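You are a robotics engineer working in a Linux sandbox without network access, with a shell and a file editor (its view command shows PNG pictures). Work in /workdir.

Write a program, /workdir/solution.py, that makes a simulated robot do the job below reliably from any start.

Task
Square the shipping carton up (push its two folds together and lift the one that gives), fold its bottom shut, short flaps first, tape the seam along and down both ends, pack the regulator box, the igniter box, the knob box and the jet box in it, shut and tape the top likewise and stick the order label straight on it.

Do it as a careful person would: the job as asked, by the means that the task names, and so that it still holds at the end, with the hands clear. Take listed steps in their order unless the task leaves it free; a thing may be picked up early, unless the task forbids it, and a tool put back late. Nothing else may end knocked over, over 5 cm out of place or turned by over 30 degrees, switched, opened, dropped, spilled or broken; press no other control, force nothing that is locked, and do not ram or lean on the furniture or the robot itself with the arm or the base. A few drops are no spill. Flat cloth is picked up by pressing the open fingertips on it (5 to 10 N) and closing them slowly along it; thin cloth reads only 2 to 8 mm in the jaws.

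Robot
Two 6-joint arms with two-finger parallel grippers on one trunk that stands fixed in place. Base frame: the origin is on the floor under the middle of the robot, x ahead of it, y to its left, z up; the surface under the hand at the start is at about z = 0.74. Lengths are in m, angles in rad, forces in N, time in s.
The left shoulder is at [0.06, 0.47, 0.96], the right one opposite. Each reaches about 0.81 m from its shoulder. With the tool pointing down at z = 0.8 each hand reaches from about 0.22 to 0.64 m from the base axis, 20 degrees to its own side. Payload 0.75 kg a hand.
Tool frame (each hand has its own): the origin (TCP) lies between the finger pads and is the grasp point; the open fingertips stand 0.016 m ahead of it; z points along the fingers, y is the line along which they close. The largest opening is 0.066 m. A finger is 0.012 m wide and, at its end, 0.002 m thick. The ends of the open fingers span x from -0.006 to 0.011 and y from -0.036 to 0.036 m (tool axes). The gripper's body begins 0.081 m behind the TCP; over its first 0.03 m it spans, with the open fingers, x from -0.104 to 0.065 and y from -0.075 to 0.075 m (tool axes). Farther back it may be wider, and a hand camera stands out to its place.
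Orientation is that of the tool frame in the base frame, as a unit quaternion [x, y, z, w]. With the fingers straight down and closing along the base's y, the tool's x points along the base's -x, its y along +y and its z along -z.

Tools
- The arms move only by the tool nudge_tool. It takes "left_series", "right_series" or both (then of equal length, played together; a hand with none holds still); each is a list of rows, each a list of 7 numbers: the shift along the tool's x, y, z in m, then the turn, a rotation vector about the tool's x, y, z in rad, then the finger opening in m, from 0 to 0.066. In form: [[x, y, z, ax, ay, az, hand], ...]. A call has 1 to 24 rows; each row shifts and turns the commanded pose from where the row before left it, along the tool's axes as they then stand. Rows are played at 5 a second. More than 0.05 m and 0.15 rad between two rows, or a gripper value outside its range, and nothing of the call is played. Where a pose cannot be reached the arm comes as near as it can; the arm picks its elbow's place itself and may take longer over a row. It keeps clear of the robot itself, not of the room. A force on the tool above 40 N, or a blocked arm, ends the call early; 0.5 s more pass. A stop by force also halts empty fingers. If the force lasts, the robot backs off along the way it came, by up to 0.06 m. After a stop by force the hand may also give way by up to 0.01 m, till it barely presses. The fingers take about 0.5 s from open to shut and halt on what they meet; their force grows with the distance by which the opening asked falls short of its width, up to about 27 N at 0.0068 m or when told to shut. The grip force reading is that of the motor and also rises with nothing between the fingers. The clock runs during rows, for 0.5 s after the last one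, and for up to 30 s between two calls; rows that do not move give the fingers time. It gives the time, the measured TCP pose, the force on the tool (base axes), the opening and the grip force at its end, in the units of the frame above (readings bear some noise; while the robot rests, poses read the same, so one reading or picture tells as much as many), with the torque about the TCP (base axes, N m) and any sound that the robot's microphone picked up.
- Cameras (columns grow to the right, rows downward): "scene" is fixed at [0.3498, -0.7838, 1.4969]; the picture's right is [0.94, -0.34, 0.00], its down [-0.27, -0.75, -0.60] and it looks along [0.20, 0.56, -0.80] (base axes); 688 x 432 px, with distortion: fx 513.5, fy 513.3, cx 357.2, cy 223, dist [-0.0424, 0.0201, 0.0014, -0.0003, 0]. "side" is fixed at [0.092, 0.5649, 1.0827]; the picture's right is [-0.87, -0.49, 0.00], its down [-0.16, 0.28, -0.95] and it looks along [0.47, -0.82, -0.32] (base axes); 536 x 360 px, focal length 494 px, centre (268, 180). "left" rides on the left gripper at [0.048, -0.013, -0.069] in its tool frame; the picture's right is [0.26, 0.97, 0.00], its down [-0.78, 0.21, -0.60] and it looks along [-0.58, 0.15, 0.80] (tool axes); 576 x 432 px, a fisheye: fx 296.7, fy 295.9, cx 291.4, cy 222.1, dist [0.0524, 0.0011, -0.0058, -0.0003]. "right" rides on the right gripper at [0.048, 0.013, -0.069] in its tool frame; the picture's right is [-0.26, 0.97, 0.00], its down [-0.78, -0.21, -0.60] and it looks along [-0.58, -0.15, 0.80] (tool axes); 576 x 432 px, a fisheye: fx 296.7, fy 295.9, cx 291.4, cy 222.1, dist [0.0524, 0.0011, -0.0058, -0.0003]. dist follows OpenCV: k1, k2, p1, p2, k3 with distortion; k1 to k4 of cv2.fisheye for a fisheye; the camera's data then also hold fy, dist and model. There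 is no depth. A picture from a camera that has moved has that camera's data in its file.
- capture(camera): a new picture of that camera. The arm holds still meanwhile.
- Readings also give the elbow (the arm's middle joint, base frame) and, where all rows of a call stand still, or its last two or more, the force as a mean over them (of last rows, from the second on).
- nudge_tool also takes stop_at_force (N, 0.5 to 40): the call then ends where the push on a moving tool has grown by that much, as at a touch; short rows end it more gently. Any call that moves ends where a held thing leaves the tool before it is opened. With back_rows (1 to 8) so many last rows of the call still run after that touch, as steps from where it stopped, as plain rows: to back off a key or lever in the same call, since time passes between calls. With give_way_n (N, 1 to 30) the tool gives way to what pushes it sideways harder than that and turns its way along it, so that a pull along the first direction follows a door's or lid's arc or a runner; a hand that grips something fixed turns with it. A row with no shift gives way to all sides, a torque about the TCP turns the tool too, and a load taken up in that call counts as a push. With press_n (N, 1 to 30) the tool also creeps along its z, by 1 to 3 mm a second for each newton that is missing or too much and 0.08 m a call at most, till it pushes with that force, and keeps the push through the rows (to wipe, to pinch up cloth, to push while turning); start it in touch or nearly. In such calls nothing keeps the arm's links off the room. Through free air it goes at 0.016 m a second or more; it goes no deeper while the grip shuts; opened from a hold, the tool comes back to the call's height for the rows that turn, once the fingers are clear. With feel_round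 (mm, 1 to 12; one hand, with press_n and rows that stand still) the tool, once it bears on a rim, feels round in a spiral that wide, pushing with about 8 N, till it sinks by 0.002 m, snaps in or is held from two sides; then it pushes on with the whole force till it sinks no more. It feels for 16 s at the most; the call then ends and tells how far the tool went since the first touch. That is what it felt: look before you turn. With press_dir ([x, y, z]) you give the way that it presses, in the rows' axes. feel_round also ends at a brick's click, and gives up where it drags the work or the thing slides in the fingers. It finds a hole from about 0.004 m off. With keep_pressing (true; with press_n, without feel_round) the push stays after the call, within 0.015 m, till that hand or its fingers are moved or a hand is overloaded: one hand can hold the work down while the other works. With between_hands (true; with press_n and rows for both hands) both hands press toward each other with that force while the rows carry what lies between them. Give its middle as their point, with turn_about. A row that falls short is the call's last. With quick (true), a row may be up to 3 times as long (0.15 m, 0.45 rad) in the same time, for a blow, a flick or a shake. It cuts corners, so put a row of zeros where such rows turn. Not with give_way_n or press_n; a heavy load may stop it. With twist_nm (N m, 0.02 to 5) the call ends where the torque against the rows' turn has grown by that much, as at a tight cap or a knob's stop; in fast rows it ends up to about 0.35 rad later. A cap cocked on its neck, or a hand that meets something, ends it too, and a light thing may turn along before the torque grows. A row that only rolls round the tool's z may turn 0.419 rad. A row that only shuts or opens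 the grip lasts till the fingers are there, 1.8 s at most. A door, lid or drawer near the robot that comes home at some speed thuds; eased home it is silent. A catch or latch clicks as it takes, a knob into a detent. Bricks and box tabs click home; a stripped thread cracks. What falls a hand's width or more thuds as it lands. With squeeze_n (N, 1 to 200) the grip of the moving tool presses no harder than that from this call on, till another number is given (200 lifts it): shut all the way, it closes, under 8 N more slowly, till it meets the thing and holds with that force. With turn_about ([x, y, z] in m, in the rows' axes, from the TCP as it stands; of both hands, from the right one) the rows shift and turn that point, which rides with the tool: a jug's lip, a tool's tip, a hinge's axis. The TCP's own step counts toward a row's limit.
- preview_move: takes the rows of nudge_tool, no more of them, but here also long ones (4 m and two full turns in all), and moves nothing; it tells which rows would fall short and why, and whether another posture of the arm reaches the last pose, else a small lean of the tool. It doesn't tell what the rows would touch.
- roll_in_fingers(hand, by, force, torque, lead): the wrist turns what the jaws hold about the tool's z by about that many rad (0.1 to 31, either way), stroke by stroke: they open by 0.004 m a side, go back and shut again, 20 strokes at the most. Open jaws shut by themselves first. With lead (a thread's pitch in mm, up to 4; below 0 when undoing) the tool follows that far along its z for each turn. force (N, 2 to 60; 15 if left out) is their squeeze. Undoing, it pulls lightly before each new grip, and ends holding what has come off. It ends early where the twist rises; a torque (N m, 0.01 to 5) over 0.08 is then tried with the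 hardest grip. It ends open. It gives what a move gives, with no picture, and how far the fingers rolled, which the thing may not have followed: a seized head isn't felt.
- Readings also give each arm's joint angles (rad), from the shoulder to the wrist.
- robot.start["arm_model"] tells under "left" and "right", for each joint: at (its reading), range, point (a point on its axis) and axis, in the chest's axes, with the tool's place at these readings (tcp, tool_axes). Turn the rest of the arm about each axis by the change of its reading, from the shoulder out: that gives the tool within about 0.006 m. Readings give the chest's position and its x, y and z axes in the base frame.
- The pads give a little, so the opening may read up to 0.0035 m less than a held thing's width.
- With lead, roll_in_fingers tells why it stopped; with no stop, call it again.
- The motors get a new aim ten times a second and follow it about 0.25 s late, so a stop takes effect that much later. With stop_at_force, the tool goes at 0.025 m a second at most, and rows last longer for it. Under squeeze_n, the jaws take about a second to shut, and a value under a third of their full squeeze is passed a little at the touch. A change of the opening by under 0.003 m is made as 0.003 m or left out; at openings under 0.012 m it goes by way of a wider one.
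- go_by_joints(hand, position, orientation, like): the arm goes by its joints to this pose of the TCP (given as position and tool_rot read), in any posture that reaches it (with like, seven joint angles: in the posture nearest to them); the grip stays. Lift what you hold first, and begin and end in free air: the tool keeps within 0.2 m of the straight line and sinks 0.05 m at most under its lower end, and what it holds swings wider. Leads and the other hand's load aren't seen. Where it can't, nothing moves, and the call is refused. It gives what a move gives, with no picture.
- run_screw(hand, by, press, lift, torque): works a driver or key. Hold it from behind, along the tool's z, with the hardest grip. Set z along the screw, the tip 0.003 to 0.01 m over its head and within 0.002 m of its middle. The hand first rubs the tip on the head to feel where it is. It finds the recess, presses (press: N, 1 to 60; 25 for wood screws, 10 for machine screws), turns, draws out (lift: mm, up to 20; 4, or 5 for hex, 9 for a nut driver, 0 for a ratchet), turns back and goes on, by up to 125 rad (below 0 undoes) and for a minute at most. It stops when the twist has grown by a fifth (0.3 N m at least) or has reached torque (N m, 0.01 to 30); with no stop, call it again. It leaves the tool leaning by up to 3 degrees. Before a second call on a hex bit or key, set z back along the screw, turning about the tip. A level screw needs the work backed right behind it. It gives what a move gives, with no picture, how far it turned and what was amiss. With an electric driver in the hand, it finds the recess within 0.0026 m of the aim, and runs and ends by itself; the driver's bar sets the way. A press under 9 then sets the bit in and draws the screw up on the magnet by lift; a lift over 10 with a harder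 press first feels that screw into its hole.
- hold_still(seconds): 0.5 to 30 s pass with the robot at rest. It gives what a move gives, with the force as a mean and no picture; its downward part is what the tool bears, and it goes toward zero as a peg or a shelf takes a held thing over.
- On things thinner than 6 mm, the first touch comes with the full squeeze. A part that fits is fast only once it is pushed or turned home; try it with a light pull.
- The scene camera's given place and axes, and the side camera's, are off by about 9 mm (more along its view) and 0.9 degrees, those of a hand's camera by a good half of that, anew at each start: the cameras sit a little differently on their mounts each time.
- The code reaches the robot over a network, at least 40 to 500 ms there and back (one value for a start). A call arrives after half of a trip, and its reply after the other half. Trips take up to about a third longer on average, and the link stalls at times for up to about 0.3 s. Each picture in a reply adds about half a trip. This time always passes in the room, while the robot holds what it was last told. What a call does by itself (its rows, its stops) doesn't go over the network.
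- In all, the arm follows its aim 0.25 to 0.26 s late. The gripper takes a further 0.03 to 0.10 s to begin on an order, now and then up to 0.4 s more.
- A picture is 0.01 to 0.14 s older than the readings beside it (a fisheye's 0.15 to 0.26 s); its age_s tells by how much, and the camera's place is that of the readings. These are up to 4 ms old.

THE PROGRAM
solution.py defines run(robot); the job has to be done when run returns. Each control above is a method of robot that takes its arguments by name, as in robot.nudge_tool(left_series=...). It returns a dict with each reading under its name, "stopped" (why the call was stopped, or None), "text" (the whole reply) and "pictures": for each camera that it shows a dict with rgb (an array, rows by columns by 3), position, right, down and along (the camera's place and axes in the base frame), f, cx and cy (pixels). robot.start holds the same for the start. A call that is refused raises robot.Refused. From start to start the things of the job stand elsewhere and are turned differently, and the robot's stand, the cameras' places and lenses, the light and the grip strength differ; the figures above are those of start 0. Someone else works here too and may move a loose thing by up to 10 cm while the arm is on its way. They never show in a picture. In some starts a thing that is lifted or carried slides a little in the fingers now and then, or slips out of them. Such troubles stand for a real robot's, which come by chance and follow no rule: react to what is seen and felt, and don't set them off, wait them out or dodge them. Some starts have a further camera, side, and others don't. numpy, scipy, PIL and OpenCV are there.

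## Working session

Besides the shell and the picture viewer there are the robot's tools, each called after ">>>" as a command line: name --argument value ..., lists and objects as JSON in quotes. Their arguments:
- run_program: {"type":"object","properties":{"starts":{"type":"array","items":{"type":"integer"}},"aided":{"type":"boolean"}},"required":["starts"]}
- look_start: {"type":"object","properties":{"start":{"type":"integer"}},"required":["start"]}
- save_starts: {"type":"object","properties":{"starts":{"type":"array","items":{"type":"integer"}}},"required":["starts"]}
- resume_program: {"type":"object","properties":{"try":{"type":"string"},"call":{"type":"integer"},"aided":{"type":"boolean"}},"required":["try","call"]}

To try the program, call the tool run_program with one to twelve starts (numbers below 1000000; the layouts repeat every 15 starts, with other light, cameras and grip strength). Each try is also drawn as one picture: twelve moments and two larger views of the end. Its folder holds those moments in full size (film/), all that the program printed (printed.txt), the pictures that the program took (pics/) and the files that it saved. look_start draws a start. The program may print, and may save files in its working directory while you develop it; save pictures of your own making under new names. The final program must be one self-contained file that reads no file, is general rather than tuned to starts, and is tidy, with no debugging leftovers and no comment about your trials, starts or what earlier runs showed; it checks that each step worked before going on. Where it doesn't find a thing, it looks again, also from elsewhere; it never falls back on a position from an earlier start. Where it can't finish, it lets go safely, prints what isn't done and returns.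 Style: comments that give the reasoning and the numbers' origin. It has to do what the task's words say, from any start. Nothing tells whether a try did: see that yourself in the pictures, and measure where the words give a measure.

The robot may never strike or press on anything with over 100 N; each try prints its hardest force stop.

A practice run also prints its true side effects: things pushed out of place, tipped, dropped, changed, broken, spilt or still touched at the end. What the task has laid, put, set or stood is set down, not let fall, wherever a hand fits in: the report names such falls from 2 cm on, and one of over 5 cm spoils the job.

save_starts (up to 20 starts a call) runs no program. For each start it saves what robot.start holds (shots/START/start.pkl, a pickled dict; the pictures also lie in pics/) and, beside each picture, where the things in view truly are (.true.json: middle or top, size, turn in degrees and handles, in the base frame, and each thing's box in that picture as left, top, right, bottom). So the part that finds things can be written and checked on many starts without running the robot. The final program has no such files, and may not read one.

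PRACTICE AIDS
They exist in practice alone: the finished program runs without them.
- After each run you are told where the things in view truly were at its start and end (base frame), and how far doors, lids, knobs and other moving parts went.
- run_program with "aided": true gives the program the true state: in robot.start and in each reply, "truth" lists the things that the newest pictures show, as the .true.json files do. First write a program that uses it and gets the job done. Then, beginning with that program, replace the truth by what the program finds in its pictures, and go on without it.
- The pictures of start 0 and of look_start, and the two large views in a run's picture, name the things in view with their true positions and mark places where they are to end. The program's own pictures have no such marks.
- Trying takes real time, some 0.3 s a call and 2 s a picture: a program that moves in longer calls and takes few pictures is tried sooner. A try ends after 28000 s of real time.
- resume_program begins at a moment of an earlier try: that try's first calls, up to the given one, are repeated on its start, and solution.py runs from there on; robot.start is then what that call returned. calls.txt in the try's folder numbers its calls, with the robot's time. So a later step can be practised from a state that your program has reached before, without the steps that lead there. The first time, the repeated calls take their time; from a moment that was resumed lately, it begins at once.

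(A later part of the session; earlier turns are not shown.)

```bash
cd /workdir; cat src/d_motion.py src/e_survey.py
```

```text
# ------------------------------------------------------------------ motion

OPEN = 0.066
REACH = 0.595   # shoulder to wrist; the arm is straight at 0.606 and weak near it
REST = np.array([-0.1, -0.5, 1.7, 0, 1.3, 0])   # hand drawn in, high, on its own side

# The hand as balls (x, y, z, radius in the tool frame), after the robot's description:
# the fingers' rail, the depth camera on -x, the fisheye on +x, the motor and the wrist.
BODY = np.array([[0, y, -0.098, 0.02] for y in (-0.055, -0.028, 0, 0.028, 0.055)]
                + [[-0.082, 0, -0.112, 0.028], [-0.045, 0, -0.115, 0.02], [0.044, 0, -0.072, 0.024],
                   [0.04, 0, -0.105, 0.022], [0, 0, -0.135, 0.035], [0, 0, -0.17, 0.04]])
FINGER = np.array([[0, 0.001, 0.011, 0.005], [0, 0.002, 0, 0.006], [0, 0.005, -0.015, 0.008],
                   [0, 0.009, -0.035, 0.012], [0, 0.014, -0.06, 0.018]])


def hand_balls(pose, gap, load=()):
    finger = FINGER + [0, gap / 2, 0, 0]
    balls = np.vstack([BODY, finger, finger * [1, -1, 1, 1], *load])
    return np.column_stack([pose[0] + balls[:, :3] @ pose[1].T, balls[:, 3]])


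def clearance(balls, faces):
    """Least distance from any ball to any of the (rectangular) faces."""
    offset = balls[:, None, :3] - faces[:, 0]
    for edge in (faces[:, 1] - faces[:, 0], faces[:, 3] - faces[:, 0]):
        share = np.clip((offset * edge).sum(-1) / ((edge * edge).sum(-1) + 1e-12), 0, 1)
        offset = offset - share[..., None] * edge
    return (np.linalg.norm(offset, axis=-1) - balls[:, 3:]).min()


def friction_band(side, q):
    """Reading less command at which each joint comes to rest, after turning up and after turning down.

    Friction sets the band's width; the shoulder also sags, the more the farther the hand is out."""
    _, wrist, tcp, _ = links(side, q)
    out = np.linalg.norm(level((wrist + tcp) / 2 - SHOULDER[side])) - 0.39
    middle = np.array([0, 0.2 + 3.2 * out, -0.1, 0, 0.15, 0])
    half = np.array([0.17, 1.0 + 1.4 * out, 0.45, 0.2, 0.25, 0.22])
    return np.radians([middle - half, middle + half])


class Arm:
    """One arm. All poses are true ones: the joints' readings plus the offsets that survey() finds."""

    def __init__(self, side):
        self.side, self.sign = side, 1 if side == "left" else -1
        self.offset, self.mount_error, self.table_tone = np.zeros(6), np.zeros(6), None
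        self.grip, self.load = OPEN, []
        self.way = np.zeros(6, int)   # for each joint: 1 if it last turned downward

    def read(self, reply):
        self.q = np.delete(reply[self.side + "_joint angles"], 2)
        self.gap = reply[self.side + "_finger_gap"]
        self.force = np.array(reply[self.side + "_contact_force"])

    @property
    def pose(self):
        return forward(self.side, self.q + self.offset)

    @property
    def aim(self):
        """Where the hand was last meant to be. What it presses on keeps it from there."""
        return forward(self.side, self.aim_q + self.offset)

    def postures(self, poses, start=None):
        """The ways to pass through all poses without a jump, each as an array of joint readings."""
        if max(np.linalg.norm(p - R[:, 2] * HAND - SHOULDER[self.side]) for p, R in poses) > REACH + 0.008 * (start is not None):
            return []
        found = []
        for q in inverse(self.side, poses[0]) if start is None else [start + self.offset]:
            chain = [q]
            for pose in poses:
                q = nearest(self.side, pose, q)
                if q is None or np.abs(q - chain[-1]).max() > 0.9:
                    break
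                chain.append(q)
            else:
                chain = np.array(chain[1:]) - self.offset
                margin = 0.06 * (start is None)
                if np.all((chain > RANGE[:, 0] + margin) & (chain < RANGE[:, 1] - margin)):
                    found.append(chain)
        return found

    def balls(self, q):
        elbow, wrist, tcp, R = links(self.side, q + self.offset)
        forearm = [[*(wrist + (elbow - wrist) * s), 0.04] for s in np.linspace(0, 1, 6)]
        return np.vstack([hand_balls((tcp, R), self.grip, self.load), forearm])

    def rows(self, chain):
        """Rows for nudge_tool that lead along joint postures, with the friction allowed for."""
        rows = []
        for q in chain:
            moved = np.abs(q - self.aim_q) > 0.0015
            self.way = np.where(moved, q < self.aim_q, self.way)
            self.aim_q = np.where(moved, q, self.aim_q)
            p, R = forward(self.side, q - friction_band(self.side, q)[self.way, range(6)])
            shift, spin = self.sent[1].T @ (p - self.sent[0]), rotvec(self.sent[1].T @ R)
            shift *= min(1, 0.049 / (np.linalg.norm(shift) + 1e-12))
            spin *= min(1, 0.148 / (np.linalg.norm(spin) + 1e-12))
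            self.sent = self.sent[0] + self.sent[1] @ shift, self.sent[1] @ rot(spin)
            rows.append([*map(float, shift), *map(float, spin), float(self.grip)])
        return rows

    def restart(self):
        """Take the reading as the command, as the robot does after a stop."""
        self.aim_q, self.sent = self.q.copy(), forward(self.side, self.q)

    def settle(self, before):
        """After a move in free air the joints that moved lie at the edge of their friction band.
        Counting from there makes the next move take out whatever miss is left."""
        band, sent = friction_band(self.side, self.q), nearest(self.side, self.sent, self.q)
        lag = np.clip(self.q - (self.q if sent is None else sent), *band)
        lag = np.where((self.q - before) * (1 - 2 * self.way) > 0.006, band[self.way, range(6)], lag)
        self.aim_q, self.sent = self.q.copy(), forward(self.side, self.q - lag)


class Stopped(Trouble):
    """The robot ended a move early."""


class Rig:
    """Both arms, and the things that they have to keep clear of."""

    def __init__(self, robot):
        self.robot, self.things = robot, {}
        self.left, self.right = self.arms = Arm("left"), Arm("right")
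        self.truth = {}  #D
        self.call("hold_still", seconds=0.5)
        for arm in self.arms:
            arm.restart()

    def call(self, name, **arguments):
        reply = getattr(self.robot, name)(**arguments)
        self.debug(reply)  #D
        if "left_joint angles" in reply:
            for arm in self.arms:
                arm.read(reply)
        return reply

    def play(self, chains, touching=()):
        """Lead arms along joint postures, together; the other arm holds still."""
        before = {arm: arm.q.copy() for arm in chains}
        count = max(map(len, chains.values())) + 1
        for first in range(0, count, 24):
            steps = range(first, min(first + 24, count))
            series = {arm.side + "_series": arm.rows([chains[arm][min(i, len(chains[arm]) - 1)] for i in steps])
                      if arm in chains else [[0.0] * 6 + [float(arm.grip)]] * len(steps) for arm in self.arms}
            reply = self.call("nudge_tool", **series)
            if reply["stopped"] or "out of reach" in reply["text"]:
                self.report(chains, reply)  #D
                for arm in self.arms:
                    arm.restart()
                raise Stopped(reply["stopped"] or "a pose was out of reach")
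        self.report(chains, reply)  #D
        for arm in chains:
            if arm not in touching:
                arm.settle(before[arm])

    def follow(self, paths, touching=()):
        """Lead hands along poses, a row to each."""
        chains = {arm: arm.postures(path, arm.aim_q) for arm, path in paths.items()}
        if not all(chains.values()):
            log("NO CHAIN", [(a.side, a.aim_q, p[0][0], p[-1][0]) for a, p in paths.items() if not chains[a]])  #D
            raise Trouble("a hand cannot follow its path")
        self.play({arm: chain[0] for arm, chain in chains.items()}, touching)

    def go(self, goals, step=0.02, touching=(), exact=False):
        """Move hands straight to poses. With 'exact', a miss of over 2 mm is taken out afterwards."""
        count = max(len(between(arm.aim, goal, step)) for arm, goal in goals.items())
        self.follow({arm: between(arm.aim, goal, count=count) for arm, goal in goals.items()}, touching)
        if exact and any(np.linalg.norm(arm.pose[0] - goal[0]) > 0.002 for arm, goal in goals.items()):
            self.go(goals, step, touching)

    def shift(self, moves, **how):
        self.go({arm: (arm.aim[0] + move, arm.aim[1]) for arm, move in moves.items()}, **how)

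    def jaws(self, gaps):
        for arm, gap in gaps.items():
            arm.grip = gap
        reply = self.call("nudge_tool", **{arm.side + "_series": [[0.0] * 6 + [float(arm.grip)]] * 3 for arm in self.arms})
        log("jaws", [(a.side[0], round(a.gap * 1000, 1)) for a in gaps], reply["stopped"] or "")  #D
        if reply["stopped"]:
            for arm in self.arms:
                arm.restart()

    def faces(self, *skip):
        return np.concatenate([ROOM] + [t.solid() for t in self.things.values() if t not in skip])

    def room(self, arm):
        """A function that gives how far this arm, in a posture, is from the things and the other arm."""
        other = self.arms[arm is self.left]
        faces, others = self.faces(), other.balls(other.q)

        def free(q):
            balls = arm.balls(q)
            apart = np.linalg.norm(balls[:, None, :3] - others[:, :3], axis=-1) - balls[:, 3:] - others[:, 3]
            return min(clearance(balls, faces), apart.min())
        return free

    def travel(self, arm, goal):
        """Go to a posture through free air, joint by joint, arching over or round what is in the way."""
        start, free = arm.aim_q, self.room(arm)
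        s = np.linspace(0, 1, 25)
        need = np.minimum(0.03, np.minimum(free(start) + 0.2 * s, free(goal) + 0.2 * (1 - s)) - 0.004)
        best = -np.inf, None
        for arch in sorted(product((0, -0.3), np.arange(0, -0.9, -0.1), (0, 0.3, -0.3)), key=np.linalg.norm):
            def path(s, arch=arch):
                return start + np.outer(s, goal - start) + np.outer(np.sin(np.pi * s), [*arch, 0, 0, 0])
            margin = min(min(free(q) - n, q[2] - 0.4 + 1e-3, 3 - q[2]) for q, n in zip(path(s), need))
            best = max(best, (margin, path), key=lambda b: b[0])
            if margin >= 0:
                break
        log("travel", arm.side, goal.round(1), np.round(arch, 1), round(best[0], 3))  #D
        if best[0] < -0.025:
            raise Trouble(f"no free way for the {arm.side} arm")
        fine = best[1](np.linspace(0, 1, 121))
        poses = [forward(arm.side, q) for q in fine]
        cost = np.cumsum([0] + [max(np.linalg.norm(b[0] - a[0]) / 0.035, np.linalg.norm(rotvec(a[1].T @ b[1])) / 0.13,
                                    np.abs(k - q).max() / 0.15) for a, b, q, k in zip(poses, poses[1:], fine, fine[1:])])
        marks = np.linspace(0, cost[-1], int(cost[-1]) + 3)[1:]
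        self.play({arm: best[1](np.interp(marks, cost + np.arange(121) * 1e-9, np.linspace(0, 1, 121)))})
        if np.abs(arm.q - goal).max() > 0.3:
            raise Trouble(f"the {arm.side} arm ended in another posture")

    def choose(self, arm, options):
        """Of options (cost, poses, tag), take the cheapest that the arm can follow.
        Returns its tag and the posture to begin in. A wrist bent backward counts extra."""
        best = np.inf, None, None
        for cost, poses, tag in sorted(options, key=lambda option: option[0]):
            if cost >= best[0]:
                break
            for chain in arm.postures(through(poses, 0.03, 0.15)):
                total = cost + 0.02 * np.abs(chain[0] - arm.q).sum() + 0.5 * (chain[0][4] < 0) + (np.abs(chain[:, 4]).min() < 0.2)
                best = min(best, (total, tag, chain[0]), key=lambda b: b[0])
        if best[2] is None:
            raise Trouble(f"the {arm.side} hand cannot reach")
        return best[1:]

    def rest(self, *arms):
        for arm in arms:
            self.travel(arm, REST)

    def look(self, arm):
        """A picture from where the hand is, once the soft joints have come to rest."""
        self.call("hold_still", seconds=0.5)
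        picture = self.call("capture", camera=arm.side)["pictures"][arm.side]
        self.keep(arm, picture)  #D
        return Shot(arm, picture)

    def view(self, arm, eye, target, roll=0):
        """A picture of a target from about 'eye', with the hand rolled about so far from its easy posture."""
        arm.grip = OPEN
        free, options = self.room(arm), []
        # The fingers fill the picture's lower half, so the target is put 13 degrees above the middle.
        own = frame([-0.39, 0.1 * arm.sign, 0.914], Y)
        for back, extra in product((0, 0.04, 0.08, 0.12), (0, 25, -25, 50, -50)):
            place = eye + unit(SHOULDER[arm.side] + Z * 0.2 - eye) * back
            gaze = unit(target - place)
            R = turn(gaze, roll + extra) @ frame(gaze, left_of(place - SHOULDER[arm.side])) @ own.T
            pose = place - R @ [0.048, -0.013 * arm.sign, -0.069], R
            options += [(back + abs(extra) / 500, q[0]) for q in arm.postures([pose]) if q[0][4] > 0.2]
        for _, q in sorted(options, key=lambda option: option[0]):
            if free(q) > 0.025:
                self.travel(arm, q)
                return self.look(arm)
        raise Trouble(f"the {arm.side} camera finds no place to look from")

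    def debug(self, r):  #D
        self.clock = r.get("clock", getattr(self, "clock", 0))  #D
        self.now = {t["name"].replace("shipping carton ", "").replace("shipping ", ""): t for t in r.get("truth", [])} or getattr(self, "now", {})  #D
        self.truth.update(self.now)  #D
        for l in r["text"].split("\n"):  #D
            if l.startswith("heard"): log("   ", l[:100])  #D
    def report(self, chains, r):  #D
        for a in chains:  #D
            log(round(self.clock), a.side[0], a.pose[0], "miss", ((a.pose[0] - a.aim[0]) * 1000).round(), np.degrees(rotvec(a.pose[1] @ a.aim[1].T)).round(), "F", a.force.round(), "g", round(a.gap * 1000, 1), (r["stopped"] or "")[:90], "SHORT" * ("out of reach" in r["text"]))  #D
    def keep(self, arm, picture):  #D
        self.count = getattr(self, "count", 0) + 1  #D
        log("shot", self.count, arm.side, arm.q.round(2))  #D
        pickle.dump(dict(side=arm.side, q=arm.q.copy(), pic=picture, truth=self.now, offset=arm.offset, mount=arm.mount_error, tone=arm.table_tone, things={k: (t.pose, t.z) for k, t in self.things.items()}), open(f"shot_{self.count:03d}.pkl", "wb"))  #D


# ------------------------------------------------------- finding the things

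# Places of the camera, what it looks at and the hand's roll. They cover the table and
# differ much in the wrist's three angles, whose offsets could not be told apart otherwise.
VIEWS = {"right": [((0.36, -0.30, 1.18), (0.46, -0.24), -70), ((0.44, -0.50, 1.15), (0.53, -0.55), 0),
                   ((0.50, -0.60, 1.06), (0.47, -0.40), -110), ((0.28, -0.55, 1.04), (0.50, -0.42), 40),
                   ((0.48, -0.34, 1.10), (0.45, -0.26), 110), ((0.36, -0.10, 1.08), (0.45, -0.25), 160),
                   ((0.38, -0.12, 1.08), (0.45, 0.04), 0)],
         "left": [((0.36, 0.20, 1.16), (0.47, 0.13), 40), ((0.50, 0.34, 1.06), (0.46, 0.12), 100),
                  ((0.28, 0.32, 1.04), (0.47, 0.13), -30), ((0.48, 0.20, 1.10), (0.45, 0.10), -110),
                  ((0.34, 0.04, 1.08), (0.45, 0.12), -160), ((0.35, 0.04, 1.10), (0.45, -0.16), 20),
                  ((0.48, 0.12, 1.05), (0.45, -0.10), 70)]}
BOX_ZONE = (0.24, 0.72, -0.2, 0.45)


def wanted():
    """The things of the job, each with the zone to search and how far its heading may differ."""
    return [(Thing("carton", "card", flat, [0, 0, -90], detail=24), (0.25, 0.8, -0.6, 0.1), 40),
            *[(Box(name), BOX_ZONE, 90) for name in BOXES],
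            (Thing("label", "paper", label_shape, [0, 0, 0], LABEL_Z, bulk=FEEDER), (0.42, 0.78, -0.08, 0.42), 40),
            (Thing("tape gun", "red", lambda: GUN_RED, [0, 0, 15], TABLE + GUN_HALF, bulk=GUN_BULK), (0.3, 0.8, -0.85, -0.3), 60)]


def convincing(fit):
    """Labels on the boxes and shadows spoil up to a third of a true outline."""
    return fit[0] > 0.6 and fit[1] > 25


def survey(rig):
    """Look over the table with both hands, find the things and calibrate the arms on them.
    Returns the table's front edge (x) and left edge (y)."""
    shots, missing = [], wanted()
    rig.rest(rig.left)
    for shift in (np.zeros(3), np.array([0.04, 0.06, 0.04]), np.array([0, -0.08, 0.04])):
        for arm in (rig.right, rig.left):
            for eye, target, roll in VIEWS[arm.side]:
                shot, known = rig.view(arm, eye + shift, level(target + shift[:2], TABLE), roll), list(rig.things.values())
                if known and align(shot, known):
                    shots.append(shot)
                    calibrate(shots, known, 0.01)
                for entry in list(missing):
                    if convincing(find([shot], *entry)):
                        rig.things[entry[0].name] = entry[0]
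                        missing.remove(entry)
                if rig.things and not known:
                    shots.append(shot)
            rig.rest(arm)
        if not rig.things:
            continue
        for slack in (0.01, 0.003, 0.001):
            calibrate(shots, list(rig.things.values()), slack)
        for shot in shots:
            shot.slack[:] = 0
        tally = calibrate(shots, list(rig.things.values()), 0)
        log("survey", [np.degrees(a.offset).round(1) for a in rig.arms], (tally[..., 0].sum(1) / np.maximum(tally[..., 1].sum(1), 1)).round(1), tally.sum(0).tolist())  #D
        # What fits badly in most shots was mistaken, or has been moved meanwhile.
        for thing, (fits, shown) in zip(list(rig.things.values()), tally.sum(0)):
            if fits < 0.5 * shown:
                missing += [entry for entry in wanted() if entry[0].name == rig.things.pop(thing.name, thing).name]
        for entry in list(missing):
            if convincing(find(shots[-14:], *entry)):
                rig.things[entry[0].name] = entry[0]
                missing.remove(entry)
        if not missing:
            return table_edges(shots)
    raise Trouble("not found: " + ", ".join(entry[0].name for entry in missing))


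def table_edges(shots):
    """Where the table's colour ends toward the robot and toward the neighbouring bench."""
    def end(points):
        seen = sum(sample(shot.lit, shot.pixels(points)) for shot in shots).sum(0)
        table = sum(sample(shot.colour("table"), shot.pixels(points)) for shot in shots).sum(0)
        return points[0, np.cumsum(table / (seen + 1) - 0.3).argmax()]
    return (end(grid(np.arange(0.34, 0.18, -0.004), np.arange(-0.1, 0.22, 0.01), TABLE).swapaxes(0, 1))[0],
            end(grid(np.arange(0.32, 0.8, 0.01), np.arange(0.2, 0.55, 0.004), TABLE))[1])


def locate(shots, thing):
    """Bring a thing's pose up to date. It may have been moved by 10 cm. False if it is not seen."""
    start = thing.pose.copy()
    best = refine(shots, thing, (12, 8, 4, 3)), thing.pose.copy()
    if best[0][0] < 0.8:
        thing.pose = start.copy()
        x, y = start[:2] + thing.faces().mean((0, 1))[:2] - thing.centre[:2]
        fit = find(shots, thing, (x - 0.14, x + 0.14, y - 0.14, y + 0.14), 90 if isinstance(thing, Box) else 40)
        best = max(best, (fit, thing.pose), key=lambda b: b[0][0] * b[0][1])
    thing.pose = best[1] if convincing(best[0]) else start
    log("   locate", thing.name, np.round(best[0], 2), thing.pose, "moved", (thing.pose - start)[:3] * [1000, 1000, 1])  #D
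    return convincing(best[0])


def sight(rig, arm, thing):
    """Look at a thing from above, and from other sides if it is not seen from there."""
    middle, shots = thing.faces().mean((0, 1)), []
    for back, aside, height, roll in ((0.07, 0, 0.3, 0), (0.05, 0.1, 0.36, 90), (0.1, -0.12, 0.34, -90), (0, 0, 0.4, 170)):
        toward = unit(level(SHOULDER[arm.side] - middle))
        shots.append(rig.view(arm, middle + toward * back + left_of(toward) * aside + Z * height, middle, roll))
        if locate(shots[-1:], thing) or len(shots) > 1 and locate(shots, thing):
            return shots[-1]
    raise Trouble(f"the {thing.name} is not to be seen")
```

```bash
cd /workdir; cat src/b_vision.py
```

```text
# ------------------------------------------------------------------ vision
# Only the hand cameras are used: they can be put wherever the view is good.
# Each thing is a model of known size whose outline is fitted to colour edges.

def soft(x):
    return 1 / (1 + np.exp(-np.clip(x, -30, 30)))


def tones(rgb):
    """Log ratios R/G and G/B, which shade leaves alone, and the log brightness."""
    c = np.log(rgb + 4)
    return np.stack([c[..., 0] - c[..., 1], c[..., 1] - c[..., 2], c.max(-1)], -1)


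def sample(image, pixels):
    """Interpolated values at any array of pixel places; zero outside the picture."""
    flat = pixels.reshape(-1, 2).astype(np.float32)
    sheet = np.resize(flat, (len(flat) // 1000 + 1, 1000, 2))
    values = cv2.remap(image, sheet, None, cv2.INTER_LINEAR).reshape(-1, *image.shape[2:])
    return values[:len(flat)].reshape(*pixels.shape[:-1], *image.shape[2:])


def grid(xs, ys, z):
    return np.stack(np.broadcast_arrays(np.asarray(xs)[:, None], np.asarray(ys)[None, :], z), -1)


# Colours as log ratios (R/G, G/B) less those of the table top, which takes out the
# light and the camera's cast, each with the distance it may stray off that hue.
COLOURS = {"card": (0.18, 0.16, 0.07), "tape": (0.40, 0.50, 0.10), "paper": (-0.05, -0.18, 0.07),
           "blue": (-0.22, -0.50, 0.12), "red": (0.65, 0.07, 0.13), "green": (-0.36, 0.09, 0.12),
           "yellow": (0.12, 0.58, 0.10)}


class Shot:
    """A picture from a hand's fisheye camera, with the joint angles it was taken at."""

    def __init__(self, arm, picture):
        self.arm, self.q = arm, arm.q.copy()
        self.focal = np.array([picture["f"], picture["fy"]])
        self.centre = np.array([picture["cx"], picture["cy"]])
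        self.dist = picture["dist"]
        U, _, V = np.linalg.svd(np.column_stack([picture[k] for k in ("right", "down", "along")]))
        p, R = forward(arm.side, self.q)
        self.mount = R.T @ (picture["position"] - p), R.T @ U @ V
        self.slack = np.zeros(3)
        self.rgb = cv2.GaussianBlur(picture["rgb"].astype(np.float32), (0, 0), 0.8)
        tone = tones(cv2.GaussianBlur(self.rgb, (0, 0), 0.8))
        self.tone = tone - self.table_tone(tone).astype(np.float32)
        # The robot is nearly black: less than 0.4 of the table's brightness.
        self.lit = soft((self.tone[..., 2] + 0.9) / 0.08)
        self.maps = {}

    def table_tone(self, tone):
        """Tone of the table top, the brightest yellowish surface in the working area."""
        seen = sample(tone, self.pixels(grid(np.arange(0.31, 0.62, 0.005), np.arange(-0.6, 0.25, 0.005), TABLE)))
        seen = seen[seen[..., 2] > 3.5]
        known = self.arm.table_tone
        if known is not None:
            seen = seen[np.linalg.norm(seen[:, :2] - known[:2], axis=1) < 0.1]
            if len(seen) < 300:
                return np.append(known[:2], np.percentile(tone[..., 2], 95))
        if not len(seen):
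            raise Trouble("the table is not in view")
        green = seen[:, 2] - np.maximum(seen[:, 0], 0)
        found = np.median(seen[green >= np.percentile(green, 85 if known is None else 50)], axis=0)
        if known is None:
            self.arm.table_tone = found
        return found

    def camera(self):
        """True place and axes of the camera, by the arm's calibration."""
        p, R = forward(self.arm.side, self.q + self.arm.offset)
        error = self.arm.mount_error
        return p + R @ (self.mount[0] + error[3:]), rot(self.slack) @ R @ rot(error[:3]) @ self.mount[1]

    def bent(self, angle):
        k, a = self.dist, np.minimum(angle**2, 2.2)
        return angle * (1 + a * (k[0] + a * (k[1] + a * (k[2] + a * k[3]))))

    def pixels(self, points):
        p, R = self.camera()
        v = (points - p) @ R
        r = np.hypot(v[..., 0], v[..., 1]) + 1e-12
        return v[..., :2] * (self.bent(np.arctan2(r, v[..., 2])) / r)[..., None] * self.focal + self.centre

    def rays(self, pixels):
        m = (pixels - self.centre) / self.focal
        r = np.linalg.norm(m, axis=-1, keepdims=True) + 1e-12
        angles = np.linspace(0, 1.6, 200)
        a = np.interp(r, self.bent(angles), angles)
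        return np.concatenate([m / r * np.sin(a), np.cos(a)], -1) @ self.camera()[1].T

    def colour(self, name):
        """For each pixel, how surely (0 to 1) it has this colour."""
        if name not in self.maps:
            a, b, bright = np.moveaxis(self.tone, -1, 0)
            if name == "table":
                like = soft((0.07 - np.hypot(a, b)) / 0.012) * soft((bright + 0.7) / 0.08)
            else:
                ca, cb, stray = COLOURS[name]
                size = np.hypot(ca, cb)
                along, off = (a * ca + b * cb) / size**2, np.abs(a * cb - b * ca) / size
                floor = -0.45 if name == "paper" else -1.3
                like = (soft((along - 0.5) / 0.1) * soft((stray * (1 + 0.5 * np.maximum(along, 0)) - off) / 0.015)
                        * soft((bright - floor) / 0.08))
            self.maps[name] = like.astype(np.float32)
        return self.maps[name]

    def share(self, name, points):
        """Of those points that the robot does not hide: the share with this colour, and their count."""
        pixels = self.pixels(points)
        seen = sample(self.lit, pixels) > 0.5
        return (sample(self.colour(name), pixels)[seen] > 0.5).mean() if seen.any() else 0.0, seen.sum()

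    def outline(self, thing, pose=None):
        """Which of a thing's edge points lie on its outline here, their pixels and outward normals."""
        rim = self.pixels(thing.rim(pose))
        mask = np.zeros(self.lit.shape, np.uint8)
        for face in np.round(np.clip(rim, -2000, 2000) * 8).astype(np.int32):
            cv2.fillPoly(mask, [face.reshape(-1, 2)], 255, shift=3)
        along = np.gradient(rim, axis=2)
        normal = (along / (np.linalg.norm(along, axis=-1, keepdims=True) + 1e-9))[..., ::-1] * [1, -1]
        ahead, behind = sample(mask, rim + 2 * normal) > 127, sample(mask, rim - 2 * normal) > 127
        good = (ahead != behind) & (rim > 4).all(-1) & (rim < np.array(mask.shape[::-1]) - 5).all(-1)
        good[:, :, [0, -1]] = False
        index, rim = np.flatnonzero(good), rim.reshape(-1, 2)
        index = index[np.unique(np.round(rim[index] / 4), axis=0, return_index=True)[1]]
        return index, rim[index], np.where(ahead[..., None], -normal, normal).reshape(-1, 2)[index]

    def straddle(self, thing, width, pose=None):
        """Points (2, n, 3) that lie 'width' inside and outside a thing's outline; 60 pairs at the most."""
        index, pixels, normals = self.outline(thing, pose)
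        thin = slice(None, None, len(index) // 60 + 1)
        points = thing.rim(pose).reshape(-1, 3)[index[thin]]
        out = self.rays(pixels[thin] + normals[thin]) - self.rays(pixels[thin])
        out *= width / np.linalg.norm(out, axis=1, keepdims=True)
        return np.array([points - out, points + out])

    def contrast(self, thing, pairs):
        """For sets of such points: the share of pairs with the thing's colour inside and another outside."""
        if pairs.shape[2] < 8:
            return np.zeros(len(pairs))
        pixels, own = self.pixels(pairs), self.colour(thing.colour)
        other = (1 - own) * (1 if thing.colour == "paper" else self.lit)
        return (sample(own, pixels[:, 0]) * sample(other, pixels[:, 1])).sum(1) / max(pairs.shape[2], 30)

    def edges(self, thing, pixels, normals, reach):
        """Along each normal: the offset in pixels at which the thing's colour ends, and how clearly."""
        steps, rows = np.arange(-reach - 5, reach + 6), np.arange(len(pixels))
        line = pixels[:, None] + normals[:, None] * steps[:, None]
        own, rgb = sample(self.colour(thing.colour), line), sample(self.rgb, line)

        def mean(values, first, last):
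            return np.mean([values[:, 5 + d:6 + d + 2 * reach] for d in range(first, last + 1)], axis=0)

        jump = mean(rgb, -3, -2) - mean(rgb, 2, 3)
        size = np.linalg.norm(jump, axis=-1)
        score = mean(own, -4, -2) * (1 - mean(own, 2, 5)) * size / (size + 10) * (1 - 0.3 * (steps[5:-5] / reach)**2)
        if thing.colour != "paper":  # An edge against black is a finger, except on the black label feeder.
            score *= mean(sample(self.lit, line), 3, 5)
        best = score.argmax(1)
        profile = np.einsum("nkc,nc->nk", rgb[rows[:, None], best[:, None] + np.arange(1, 10)], jump[rows, best])
        slope = np.maximum(-np.diff(profile), 0)**3 + 1e-9
        return steps[5 + best] + slope @ (np.arange(8) - 3.5) / slope.sum(1), score[rows, best]


class Thing:
    """A model made of flat faces. Its pose is x, y, a heading in degrees and any further shape values."""

    def __init__(self, name, colour, shape, pose, z=TABLE, detail=12, bulk=np.zeros((0, 4, 3))):
        self.name, self.colour, self.shape, self.z, self.detail = name, colour, shape, z, detail
        self.pose, self.bulk = np.array(pose, float), bulk   # bulk: parts of other colours

    @property
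    def centre(self):
        return level(self.pose, self.z)

    @property
    def axes(self):
        return turn(Z, self.pose[2])

    def faces(self, pose=None):
        pose = self.pose if pose is None else pose
        return self.shape(*pose[3:]) @ turn(Z, pose[2]).T + level(pose, self.z)

    def solid(self):
        return np.concatenate([self.faces(), self.bulk @ self.axes.T + self.centre])

    def rim(self, pose=None):
        faces, s = self.faces(pose), np.linspace(0, 1, self.detail)[:, None]
        return faces[:, :, None] * (1 - s) + np.roll(faces, -1, 1)[:, :, None] * s


def seek(shots, thing, span, swing, step):
    """Try poses within 'span' and 'swing' of the present one and keep the one with the best contrast."""
    radius = np.linalg.norm(thing.shape(*thing.pose[3:])[..., :2], axis=-1).max()
    shifts = np.arange(-round(span / step), round(span / step) + 1) * step
    shifts = grid(shifts, shifts, 0).reshape(-1, 1, 1, 3)
    best, start = (0, thing.pose), thing.pose
    for angle in np.linspace(-swing, swing, 2 * int(np.ceil(np.radians(swing) * radius / step)) + 1):
        pose = start + np.eye(len(start))[2] * angle
        score = sum(shot.contrast(thing, shot.straddle(thing, 0.8 * step, pose) + shifts) for shot in shots)
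        if score.max() > best[0]:
            best = score.max(), pose + np.pad(shifts[score.argmax(), 0, 0, :2], (0, len(pose) - 2))
    thing.pose = best[1]
    return best[0]


def align(shot, things):
    """Turn a camera whose arm is not yet calibrated (it may be 7 degrees off) onto the known things."""
    place, axes = shot.camera()
    tilts = np.radians(np.arange(-7, 7.1))
    turns = np.array(list(product(tilts, tilts, tilts[1::2]))) @ axes.T
    matrices = Rotation.from_rotvec(turns).as_matrix()[:, None]
    score = sum(shot.contrast(t, place + (shot.straddle(t, 0.016 * np.linalg.norm(t.centre - place)) - place) @ matrices)
                for t in things)
    if np.max(score) > 0.3:
        shot.slack[:] = turns[score.argmax()]
    return np.max(score) > 0.3


def adjust(pairs, unknowns, reaches=(8, 4, 3)):
    """Move the unknowns until each thing's outline lies on the edges in its shots.

    pairs: (shot, thing). unknowns: (array to change in place, its likely value, its spread).
    Returns for each pair the count of points that fit and the count that the robot does not hide."""
    slots = [(array, i, np.broadcast_to(likely, array.shape)[i], np.broadcast_to(spread, array.shape)[i])
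             for array, likely, spread in unknowns for i in range(len(array))]
    for reach in reaches:
        rows, misfit, tally = [np.eye(len(slots))], [[(a[i] - likely) / spread for a, i, likely, spread in slots]], []
        for shot, thing in pairs:
            index, pixels, normals = shot.outline(thing)
            if len(index) < 8:
                tally.append((0, 0))
                continue
            offset, clear = shot.edges(thing, pixels, normals, reach)
            fits = (clear > 0.2) & (np.abs(offset) < 2)
            tally.append((fits.sum(), (fits | (sample(shot.lit, pixels - 3 * normals) > 0.5)).sum()))
            # Errors of neighbouring points go together, so each counts as good to 3 pixels only.
            weight = np.sqrt(clear * (clear > 0.2) / (1 + (3 * offset / reach)**2)) / 3
            slopes = np.zeros((len(index), len(slots)))
            for j, (array, i, _, spread) in enumerate(slots):
                if any(array is a for a in (thing.pose, shot.slack, shot.arm.offset, shot.arm.mount_error)):
                    array[i] += 1e-3 * spread
                    slopes[:, j] = ((shot.pixels(thing.rim().reshape(-1, 3)[index]) - pixels) * normals).sum(1) / 1e-3
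                    array[i] -= 1e-3 * spread
            rows.append(slopes * weight[:, None])
            misfit.append(-offset * weight)
        change = np.linalg.lstsq(np.vstack(rows), -np.concatenate(misfit), rcond=None)[0]
        for (array, i, _, spread), d in zip(slots, change):
            array[i] += d * spread
    return np.array(tally)


def loose(thing):
    """A thing's pose as an unknown for adjust(), hardly tied to its present value."""
    return thing.pose, thing.pose.copy(), [0.03, 0.03, 15, 4, 6, 6, 6, 6][:len(thing.pose)]


def refine(shots, thing, reaches=(8, 4, 3)):
    """Fit a thing's pose. Returns the share of its visible outline that fits, and how many points do."""
    fits, shown = adjust([(shot, thing) for shot in shots], [loose(thing)], reaches).sum(0)
    return fits / max(shown, 1), fits


def find(shots, thing, zone, swing):
    """Look for a thing anywhere in a zone (x from, to, y from, to): where its colour is densest,
    the outline is tried. Returns what refine() gives for the best place."""
    faces = thing.shape(*thing.pose[3:])
    low, high = faces.min((0, 1)), faces.max((0, 1))
    size, middle, start = (high - low)[:2].min(), (low + high) / 2, thing.pose.copy()
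    points = grid(np.arange(*zone[:2], 0.005), np.arange(*zone[2:], 0.005), thing.z + middle[2])
    votes = sum(sample(shot.colour(thing.colour), shot.pixels(points)) for shot in shots)
    votes = cv2.GaussianBlur(votes, (0, 0), 0.35 * size / 0.005, borderType=cv2.BORDER_CONSTANT)
    best = (0, 0), start
    for _ in range(3):
        peak = points.reshape(-1, 3)[votes.argmax()]
        if votes.max() < 0.08 or best[0][0] > 0.7:
            break
        votes[np.linalg.norm(points - peak, axis=-1) < 0.6 * size] = 0
        thing.pose = np.append((peak - turn(Z, start[2]) @ middle)[:2], start[2:])
        step = np.clip(size / 16, 0.004, 0.012)
        seek(shots, thing, 5 * step, swing, step)
        best = max(best, (refine(shots, thing, (12, 8, 4, 3) if step > 0.006 else (6, 4, 3)), thing.pose.copy()), key=lambda b: b[0][0] * b[0][1])
    thing.pose = best[1]
    return best[0]


def calibrate(shots, things, slack):
    """Fit the arms' joint offsets, their cameras' mounts and the things' poses to all shots at once.

    The spreads are the robot's stated errors. Each shot may turn by 'slack' (rad) on its own account."""
    arms = list(dict.fromkeys(shot.arm for shot in shots))
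    unknowns = ([(arm.offset, 0, np.radians([0.7, 0.5, 0.5, 2.5, 2.5, 2.5])) for arm in arms]
                + [(arm.mount_error, 0, [0.008] * 3 + [0.0035] * 3) for arm in arms]
                + [(shot.slack, 0, slack) for shot in shots if slack] + [loose(thing) for thing in things])
    return adjust(list(product(shots, things)), unknowns, (10, 6) if slack > 0.005 else (5, 3)).reshape(len(shots), -1, 2)
```

```bash
cd /workdir; cat dev/steps0.py; cat dev/gun0.py
```

```text
def carry(b,C1,psi,lift=0.015):
    L,R=b.L,b.R; C,u,v,w=stand(b); M=rz(np.radians(psi)-np.arctan2(-u[1],-u[0])); C1=np.array([*C1,0.74]); R.grip=0.05
    def path(be,k):
        be=np.radians(be); Rr=frame(-Z*np.cos(be)-u*np.sin(be),v*k); P=C-v*0.087+Z*(b.mem['seen']['carton']['centre'][2]-0.74+0.112)
        return [(P-Rr[:,2]*0.06+Z*0.02,Rr),(P,Rr),(P+Z*lift,Rr),(C1+M@(P-C)+Z*lift,M@Rr),(C1+M@(P-C)-Z*0.002,M@Rr)]
    tag,ch=pick(R,[(be/100,path(be,k),(be,k)) for be in(0,15,30,45) for k in(1,-1)]); p=path(*tag)
    b.joints(R,*p[0],like=ch[0]); b.go({R:p[0]},fix=1); b.go({R:p[1]},fix=1,step=0.01); b.jaws({R:0})
    for k in p[2:]: b.go({R:k},step=0.01,turn=0.06,fix=k is p[-1])
    b.jaws({R:0.04}); b.shift(R,-R.dR[:,2]*0.06+Z*0.02); cstate(b)
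def longs(b,zh=0.927):
    L,R=b.L,b.R; C,u,v,w=stand(b); L.grip=R.grip=0.04; S={L:1,R:-1}; E={L:-1,R:1}; sg={}
    def pose(h,f,r=0.062,tau=10,beta=45,out=0.0,e=0.025,g=0.04,k=None):
        s=S[h]; f=np.radians(f); t=np.radians(tau); be=np.radians(beta); k=k or sg[h]
        P=C*[1,1,0]+Z*zh+v*s*0.087+u*E[h]*e+r*(Z*np.cos(f)-s*v*np.sin(f))+out*(s*v*np.cos(f)+Z*np.sin(f))
        return at(P,frame(-v*s*np.sin(t)-(Z*np.cos(be)+u*E[h]*np.sin(be))*np.cos(t),v*s*k),[0,k*g/2,0.016])
    for h in(L,R):
        sg[h],ch=pick(h,[(0,[pose(h,f,k=k) for f in range(0,91,10)],k) for k in(1,-1) if pose(h,0,k=k)[1][2,0]<0])
        p,Rr=pose(h,0,out=0.012); b.joints(h,p+Z*0.06,Rr,like=ch[0])
    b.go({h:pose(h,0,out=0.012) for h in S},fix=1); cstate(b)
    for f0,f1 in((-8,35),(35,98)):
        b.follow({h:[pose(h,f,r=np.interp(f,[40,90],[0.066,0.053])) for f in np.linspace(f0,f1,int(abs(f1-f0)/4)+2)] for h in S}); cstate(b,f1)
    L.grip=0.066; b.go({L:pose(L,98,r=0.053,g=0.066)},touch=[L],step=0.004); b.go({L:pose(L,98,r=0.053,g=0.066,tau=0)},touch=[L]); cstate(b)
    b.shift(R,-R.dR[:,2]*0.08+Z*0.03); C,u,v,w=stand(b); k=np.sign(L.R[:,1]@v); be=np.radians(50)
    b.go({L:at(C*[1,1,0]+Z*(zh-0.014)+u*0.045,frame(-Z*np.cos(be)+u*np.sin(be),v*k),TIP)},touch=[L],step=0.008); cstate(b)
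def fetch(b,Cg,yaw,zt=0.929):
    L,R=b.L,b.R; G=gun_grip(35,-0.04); RG=rz(np.radians(yaw)); p,Rt=Cg+RG@G[0],RG@G[1]; C,u,v,w=stand(b); t=-u
    def raised(e,yw,xy,dz=0):
        e=np.radians(e); return np.array([*xy,0.74+0.193*np.sin(e)+0.025*np.cos(e)+dz]),rz(np.radians(yw))@rot(Y*e)@G[1]
    psi=np.degrees(np.arctan2(t[1],t[0])); xy=np.array([0.43,-0.52])
    lift=[raised(e,yaw,p[:2]+(xy-p[:2])*e/50) for e in range(0,51,5)]
    swing=[raised(np.interp(y,[110,psi+90],[50,90]),y,xy,np.interp(y,[yaw,yaw+20],[0,0.06])) for y in np.linspace(yaw,psi+90,16)]
    pre=gun_tool(G,C*[1,1,0]-t*0.17+Z*(zt-0.055),gun_axes(t,-30))
    _,ch=pick(R,[(0,[(p+Z*0.14,Rt)]+lift+swing+[pre],0)],reach=0.603)
    b.joints(R,p+Z*0.14,Rt,like=ch[0]); R.grip=0.05
    b.go({R:(p+Z*0.05,Rt)},fix=1); b.snap('right'); b.go({R:(p,Rt)},step=0.01,fix=1); b.jaws({R:0})
    b.follow({R:dense(lift,0.012,0.06)}); log(regrip(b,G)[1][:,2],G[1][:,2])
    b.follow({R:dense(swing,0.02,0.1)},[R]); b.go({R:pre},fix=1); G=b.mem['G']=regrip(b,G); log(G); b.go({R:gun_tool(G,C*[1,1,0]-t*0.16+Z*(zt-0.055),gun_axes(t,-30))},fix=1); gshow(b,G,C,t)
def stroke(b,C,t,zt):
    L,R=b.L,b.R; G=b.mem['G']; v=-np.cross(Z,t); O=C*[1,1,0]+Z*zt
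    def path(*pts): return dense([(R.dp,R.dR)]+[gun_tool(G,O+t*s+Z*z,gun_axes(t,f)) for s,z,f in pts],0.006,0.05)[1:]
    def mv(*pts): b.follow({R:path(*pts)}); gshow(b,G,C,t); cstate(b,pts[-1])
    b.shift(L,-Z*0.012,touch=True)
    mv((-0.15,-0.055,-20),(-0.104,-0.055,-20)); mv((-0.104,-0.008,-20)); mv((-0.114,0.006,-20),(-0.118,0.018,-16),(-0.119,0.018,-8),(-0.119,-0.006,-8),(-0.07,-0.007,0))
    b.shift(L,Z*0.065); L.grip=0
    def side(dz,e=0.062): 
        d=unit(t*np.cos(1.1)+v*np.sin(1.1)); be=np.radians(45); return at(C*[1,1,0]+v*e+Z*(zt+dz),frame(-Z*np.cos(be)-d*np.sin(be),np.cross(Z,d)*np.sign(L.R[:,1]@np.cross(Z,d))),TIP)
    b.go({L:side(0.02)},fix=1); b.go({L:side(-0.026)},touch=[L],step=0.006)
    mv((0.02,-0.009,15),(0.11,-0.014,48)); b.go({L:side(-0.028,0.012)},touch=[L],step=0.01); mv((0.134,-0.012,50),(0.141,-0.01,52),(0.106,-0.008,52)); mv((0.106,-0.05,52)); b.snap('left')
    mv((0.14,-0.057,45),(0.15,-0.057,20)); mv((0.16,-0.057,8)); mv((0.2,-0.057,8)); mv((0.24,-0.057,8))
    b.shift(L,Z*0.1+v*0.05)
def peek(b,h,cam,tg):
    p,Rr=aim(h.side,np.array(cam),tg,Z); b.jaws({h:OPEN})
    _,ch=pick(h,[(0,[(p,Rr)],0)],reach=0.603); b.joints(h,p,Rr,like=ch[0]); b.snap(h.side)
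def stow(b,Cg,yaw,t):
    L,R=b.L,b.R; G=b.mem['G']; RG=rz(np.radians(yaw)); p=Cg+RG@G[0]
    def raised(e,yw,xy,dz=0):
        e=np.radians(e); return np.array([*xy,0.74+0.193*np.sin(e)+0.025*np.cos(e)+dz]),rz(np.radians(yw))@rot(Y*e)@G[1]
    psi=np.degrees(np.arctan2(t[1],t[0])); xy=np.array([0.43,-0.52])
    lift=[raised(e,yaw,p[:2]+(xy-p[:2])*e/50,0.01*(e>0)) for e in range(0,51,5)]
    swing=[raised(np.interp(y,[110,psi+90],[50,90]),y,xy,np.interp(y,[yaw,yaw+20],[0.01,0.06])) for y in np.linspace(yaw,psi+90,16)]
    b.shift(R,Z*0.12); b.go({R:(swing[-1][0]*[1,1,0]+Z*R.dp[2],swing[-1][1])},step=0.03)
    b.follow({R:dense([(R.dp,R.dR)]+swing[::-1],0.02,0.1)[1:]},[R]); log(b.truth.get('red tape gun'))
    b.follow({R:dense(lift[::-1],0.012,0.06)}); log(b.truth.get('red tape gun')); b.snap('scene')
    b.jaws({R:0.05}); b.shift(R,-R.dR[:,2]*0.05+Z*0.08); log(b.truth.get('red tape gun'))

def shorts(b,zh):
    L,R=b.L,b.R; C,u,v,w=stand(b); g=L.grip=R.grip=0.04; S={L:-1,R:1}; sg={}
    def pose(h,f,r=0.066,tau=30,out=0.002,e=0.0,k=None):
        s=S[h]; f=np.radians(f); t=np.radians(tau); k=k or sg[h]
        P=C*[1,1,0]+Z*zh+u*s*0.117+v*s*e+r*(Z*np.cos(f)-s*u*np.sin(f))+out*(s*u*np.cos(f)+Z*np.sin(f))
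        return at(P,frame(-u*s*np.sin(t)-Z*np.cos(t),u*s*k),[0,k*g/2,0.016])
    for h in(L,R):
        sg[h],ch=pick(h,[(0,[pose(h,f,k=k) for f in range(0,131,10)],k) for k in(1,-1) if pose(h,0,k=k)[1][:,0]@v<0]); p,Rr=pose(h,0,out=0.012)
        b.joints(h,p+Z*0.08,Rr,like=ch[0])
    b.go({h:pose(h,0,out=0.012) for h in S},fix=1); cstate(b)
    for f0,f1 in((-8,50),(50,120),(120,60)):
        b.follow({h:[pose(h,f,r=np.interp(f,[90,120],[0.066,0.04]),tau=np.interp(f,[80,125],[30,15])) for f in np.linspace(f0,f1,int(abs(f1-f0)/4)+2)] for h in S}); cstate(b,f1)
    b.go({h:(h.dp+Z*0.03,h.dR) for h in(L,R)}); C,u,v,w=stand(b)
    def pose(h,g,d,tau=5,out=0.008,e=0.015):
        s=S[h]; t=np.radians(tau); k=sg[h]
        P=C*[1,1,0]+Z*(zh-d)+u*s*(0.124+out)-v*e
        return at(P,frame(-u*s*np.sin(t)-Z*np.cos(t),u*s*k),[0,k*g/2,0.016])
    def to(g,d,**k):
        L.grip=R.grip=g; b.go({h:pose(h,g,d) for h in S},**k); cstate(b,(g,d,L.gap,R.gap))
    to(0.064,-0.04,fix=1); to(0.064,0.035,touch=[L,R],step=0.006)
    for g in(0.045,0.03,0.02,0.014): to(g,0.035,touch=[L,R],step=0.002)
    b.snap('left'); to(0.064,0.035,touch=[L,R],step=0.004); to(0.064,-0.05,step=0.01); b.go({h:(h.dp+Z*0.06,h.dR) for h in(L,R)})
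def move_box(b,name,P1,a1,tilts=(0,10,-10,20,-20,30,-30),over=0.98,side=0,via=None):
    """P1: centre of the box's underside; a1: direction of its long side"""
    L=b.L; T=b.mem['seen'][name+' box']; sz=np.array(T['size']); P0=np.array(T['centre'])-Z*sz[2]/2; a0=az(T['yaw']+90*(sz[1]>sz[0])); w=min(sz[:2]); opts=[]
    dz=sz[2]-0.005
    def path(k0,k1,be):
        out=[]
        for P,a in((P0,a0*k0 if abs(k0)==1 else np.cross(Z,a0)*k0/2),(P1,a1*k1)):
            Rr=frame(-Z*np.cos(np.radians(be))+a*np.sin(np.radians(be)),np.cross(Z,a)); out.append((P+Z*dz,Rr))
        (p0,R0),(p1,R1)=out; up=lambda p,z:p*[1,1,0]+Z*max(z,p[2]+0.05); q1=p1 if via is None else p1+via
        return [(up(p0,0.85),R0),(p0,R0),(up(p0,over),R0),(up(q1,over),R1),(q1+Z*0.012,R1),(p1+Z*0.008,R1),(p1-Z*0.001,R1),(up(q1,over),R1)]
    K0=(1,-1) if abs(sz[0]-sz[1])>0.002 else(1,-1,2,-2)
    for be in tilts:
        try:
            k1,c1=pick(L,[(0,path(1,k,be)[3:],k) for k in(1,-1) if not side or path(1,k,be)[-1][1][:,0]@a1*side>0])
            k0,c0=pick(L,[(20*max(0,0.015-gapto(b,*path(k,k1,be)[1])),path(k,k1,be)[:3],k) for k in K0]); break
        except SystemExit: pass
    p=path(k0,k1,be); L.grip=OPEN
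    b.joints(L,*p[0],like=c0[0]); b.go({L:p[0]},fix=1); b.go({L:p[1]},step=0.01,fix=1); b.jaws({L:0})
    b.go({L:p[2]}); b.joints(L,*p[3],like=c1[0]); b.go({L:p[3]},fix=1); b.go({L:p[4]},step=0.012); cstate(b); b.go({L:p[5]},step=0.008); b.go({L:p[6]},step=0.004,touch=[L]); b.snap('side'); cstate(b); b.jaws({L:min(OPEN,w+0.014)}); b.go({L:p[7]}); cstate(b)
    log('   box',name,b.truth.get(name+' box',{}).get('centre'),'aim',P1+Z*sz[2]/2)
    b.mem['seen'][name+' box']=dict(T,centre=P1+Z*sz[2]/2,yaw=np.degrees(np.arctan2(a1[1],a1[0]))-90*(sz[1]>sz[0]))
def flip(b,C,t,B,yaw):
    L,R=b.L,b.R; L.grip=R.grip=0.066; S={L:1,R:-1}; v=-np.cross(Z,t); C=C*[1,1,0]+Z*0.85; M=np.array([0.43,-0.06,0.96]); B=np.array([*B,0.823]); ax=unit(t*0.124+v*0.089)
    def pose(h,Cc,rho,gam,out,yw,k):
        Q=rz(np.radians(yw))@rot(ax*np.radians(rho)); n=-S[h]*unit(t+v); g=np.radians(gam)
        P=Cc+Q@(S[h]*(t*0.124+v*0.089)-n*out)
        return at(P,Q@frame(n*np.cos(g)-Z*np.sin(g),k*np.cross(n,Z)),[0,0,0.016-0.033/np.cos(g)])
    q=-0.011; g=25
    def path(h,k,w):
        key=[(C+Z*0.1,0,g,0.06,0),(C,0,g,0.03,0),(C,0,g,q,0),(C+Z*0.02,0,g,q,0),(M,0,0,q,0),(M,w*90,0,q,0),(M,w*180,0,q,0),(B+Z*0.04,w*180,-g,q,yaw),(B-Z*0.003,w*180,-g,q,yaw),(B,w*180,-g,0.03,yaw),(B+Z*0.09,w*180,-g,0.07,yaw)]
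        return [[pose(h,*[np.asarray(x)+(np.asarray(y)-x)*s for x,y in zip(a,c)],k) for s in np.linspace(0,1,n+1)] for a,c,n in zip(key,key[1:],(5,8,5,10,15,15,12,8,4,4))]
    for w in(-1,1):
        try: ch={h:pick(h,[(0,sum(path(h,k,w),[]),k) for k in(1,-1) if pose(h,C,0,0,0,0,k)[1][2,0]>0]) for h in S}; break
        except SystemExit: pass
    P={h:path(h,ch[h][0],w) for h in S}
    for h in S: p,Rr=P[h][0][0]; b.joints(h,p,Rr,like=ch[h][1][0])
    b.go({h:P[h][0][0] for h in S}); b.go({h:P[h][0][-1] for h in S},fix=1); cstate(b)
    for i in range(1,10):
        b.follow({h:P[h][i][1:] for h in S},S if i>7 else ()); cstate(b,i)
        log('      gf',L.gf,R.gf)
        if i==2 and b.mem.get('test'):
            b.go({h:(h.dp-h.dR[:,2]*[1,1,0]*0.03,h.dR) for h in S},step=0.003,touch=S); cstate(b); b.mem['test']=0; b.go({h:(h.dp+Z*0.1,h.dR) for h in S}); b.snap('side'); b.snap('scene'); C,u,v,w=stand(b); return flip(b,C,-u,B[:2],yaw)
        if i==2 and b.truth and b.mem['seen']['carton']['centre'][2]<0.884: b.snap('left'); return
ROLLER=np.array([0.1415,-0.0505,0.0])
def gun_grip(tilt=35,a=-0.06,c=-0.004,flip=True):
    t=np.radians(tilt); return np.array([a,-0.02,c]),frame([np.sin(t),0,-np.cos(t)],[0,-1 if flip else 1,0])
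def gun_tool(G,P,RG):
    """tool pose for roller centre P and gun axes RG"""
    return P+RG@(G[0]-ROLLER),RG@G[1]
def gun_axes(t,lean):
    f=np.radians(lean); a=-Z*np.cos(f)-t*np.sin(f); bb=-t*np.cos(f)+Z*np.sin(f); return np.column_stack([a,bb,np.cross(a,bb)])
def look(b,h,cam,target,up=(0,0,-1)):
    p,R=aim(h.side,np.array(cam,float),target,up); return p,R
def gstate(b,P,RG):
    g=b.truth.get('red tape gun'); 
    if g: log('   gun',g['centre'],g['foot_top_z'],'err',((np.array(g['centre'])-(P-RG@ROLLER))*1000).round(),[k for k in b.truth if 'tape' in k and 'gun' not in k])
from scipy.optimize import least_squares
def gtrue(b,G):
    g=b.truth['red tape gun']; R0=b.R.R@G[1].T; c=np.array(g['centre']); hv=np.array(g['handles'][0])-c
    def res(w):
        M=rot(w)@R0; return np.r_[(M@[-0.0932,-0.0181,0]-hv)*1000,(np.degrees(np.arccos(M[2,2]))-g['tilt'])*2,(M[:,1]-R0[:,1])*30]
    return c,rot(least_squares(res,np.zeros(3)).x)@R0
def regrip(b,G):
    c,M=gtrue(b,G); return M.T@(b.R.p-c),M.T@b.R.R
def gshow(b,G,C,t):
    c,M=gtrue(b,G); P=c+M@ROLLER-C*[1,1,0]; side=np.cross(Z,t)
    log('   gun roller',(np.array([P@t,P@side,P[2]])*1000).round(),'lean',round(np.degrees(np.arctan2(-M[:,0]@t,-M[2,0]))),'roll',round(np.degrees(M[2,2])),'yaw',round(np.degrees(M[:,2]@t)),'F',b.R.F.round(),[k for k in b.truth if 'tape' in k and 'gun' not in k],re.findall(r'.*(?:sound|hear|micro).*',b.last['text']))
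```

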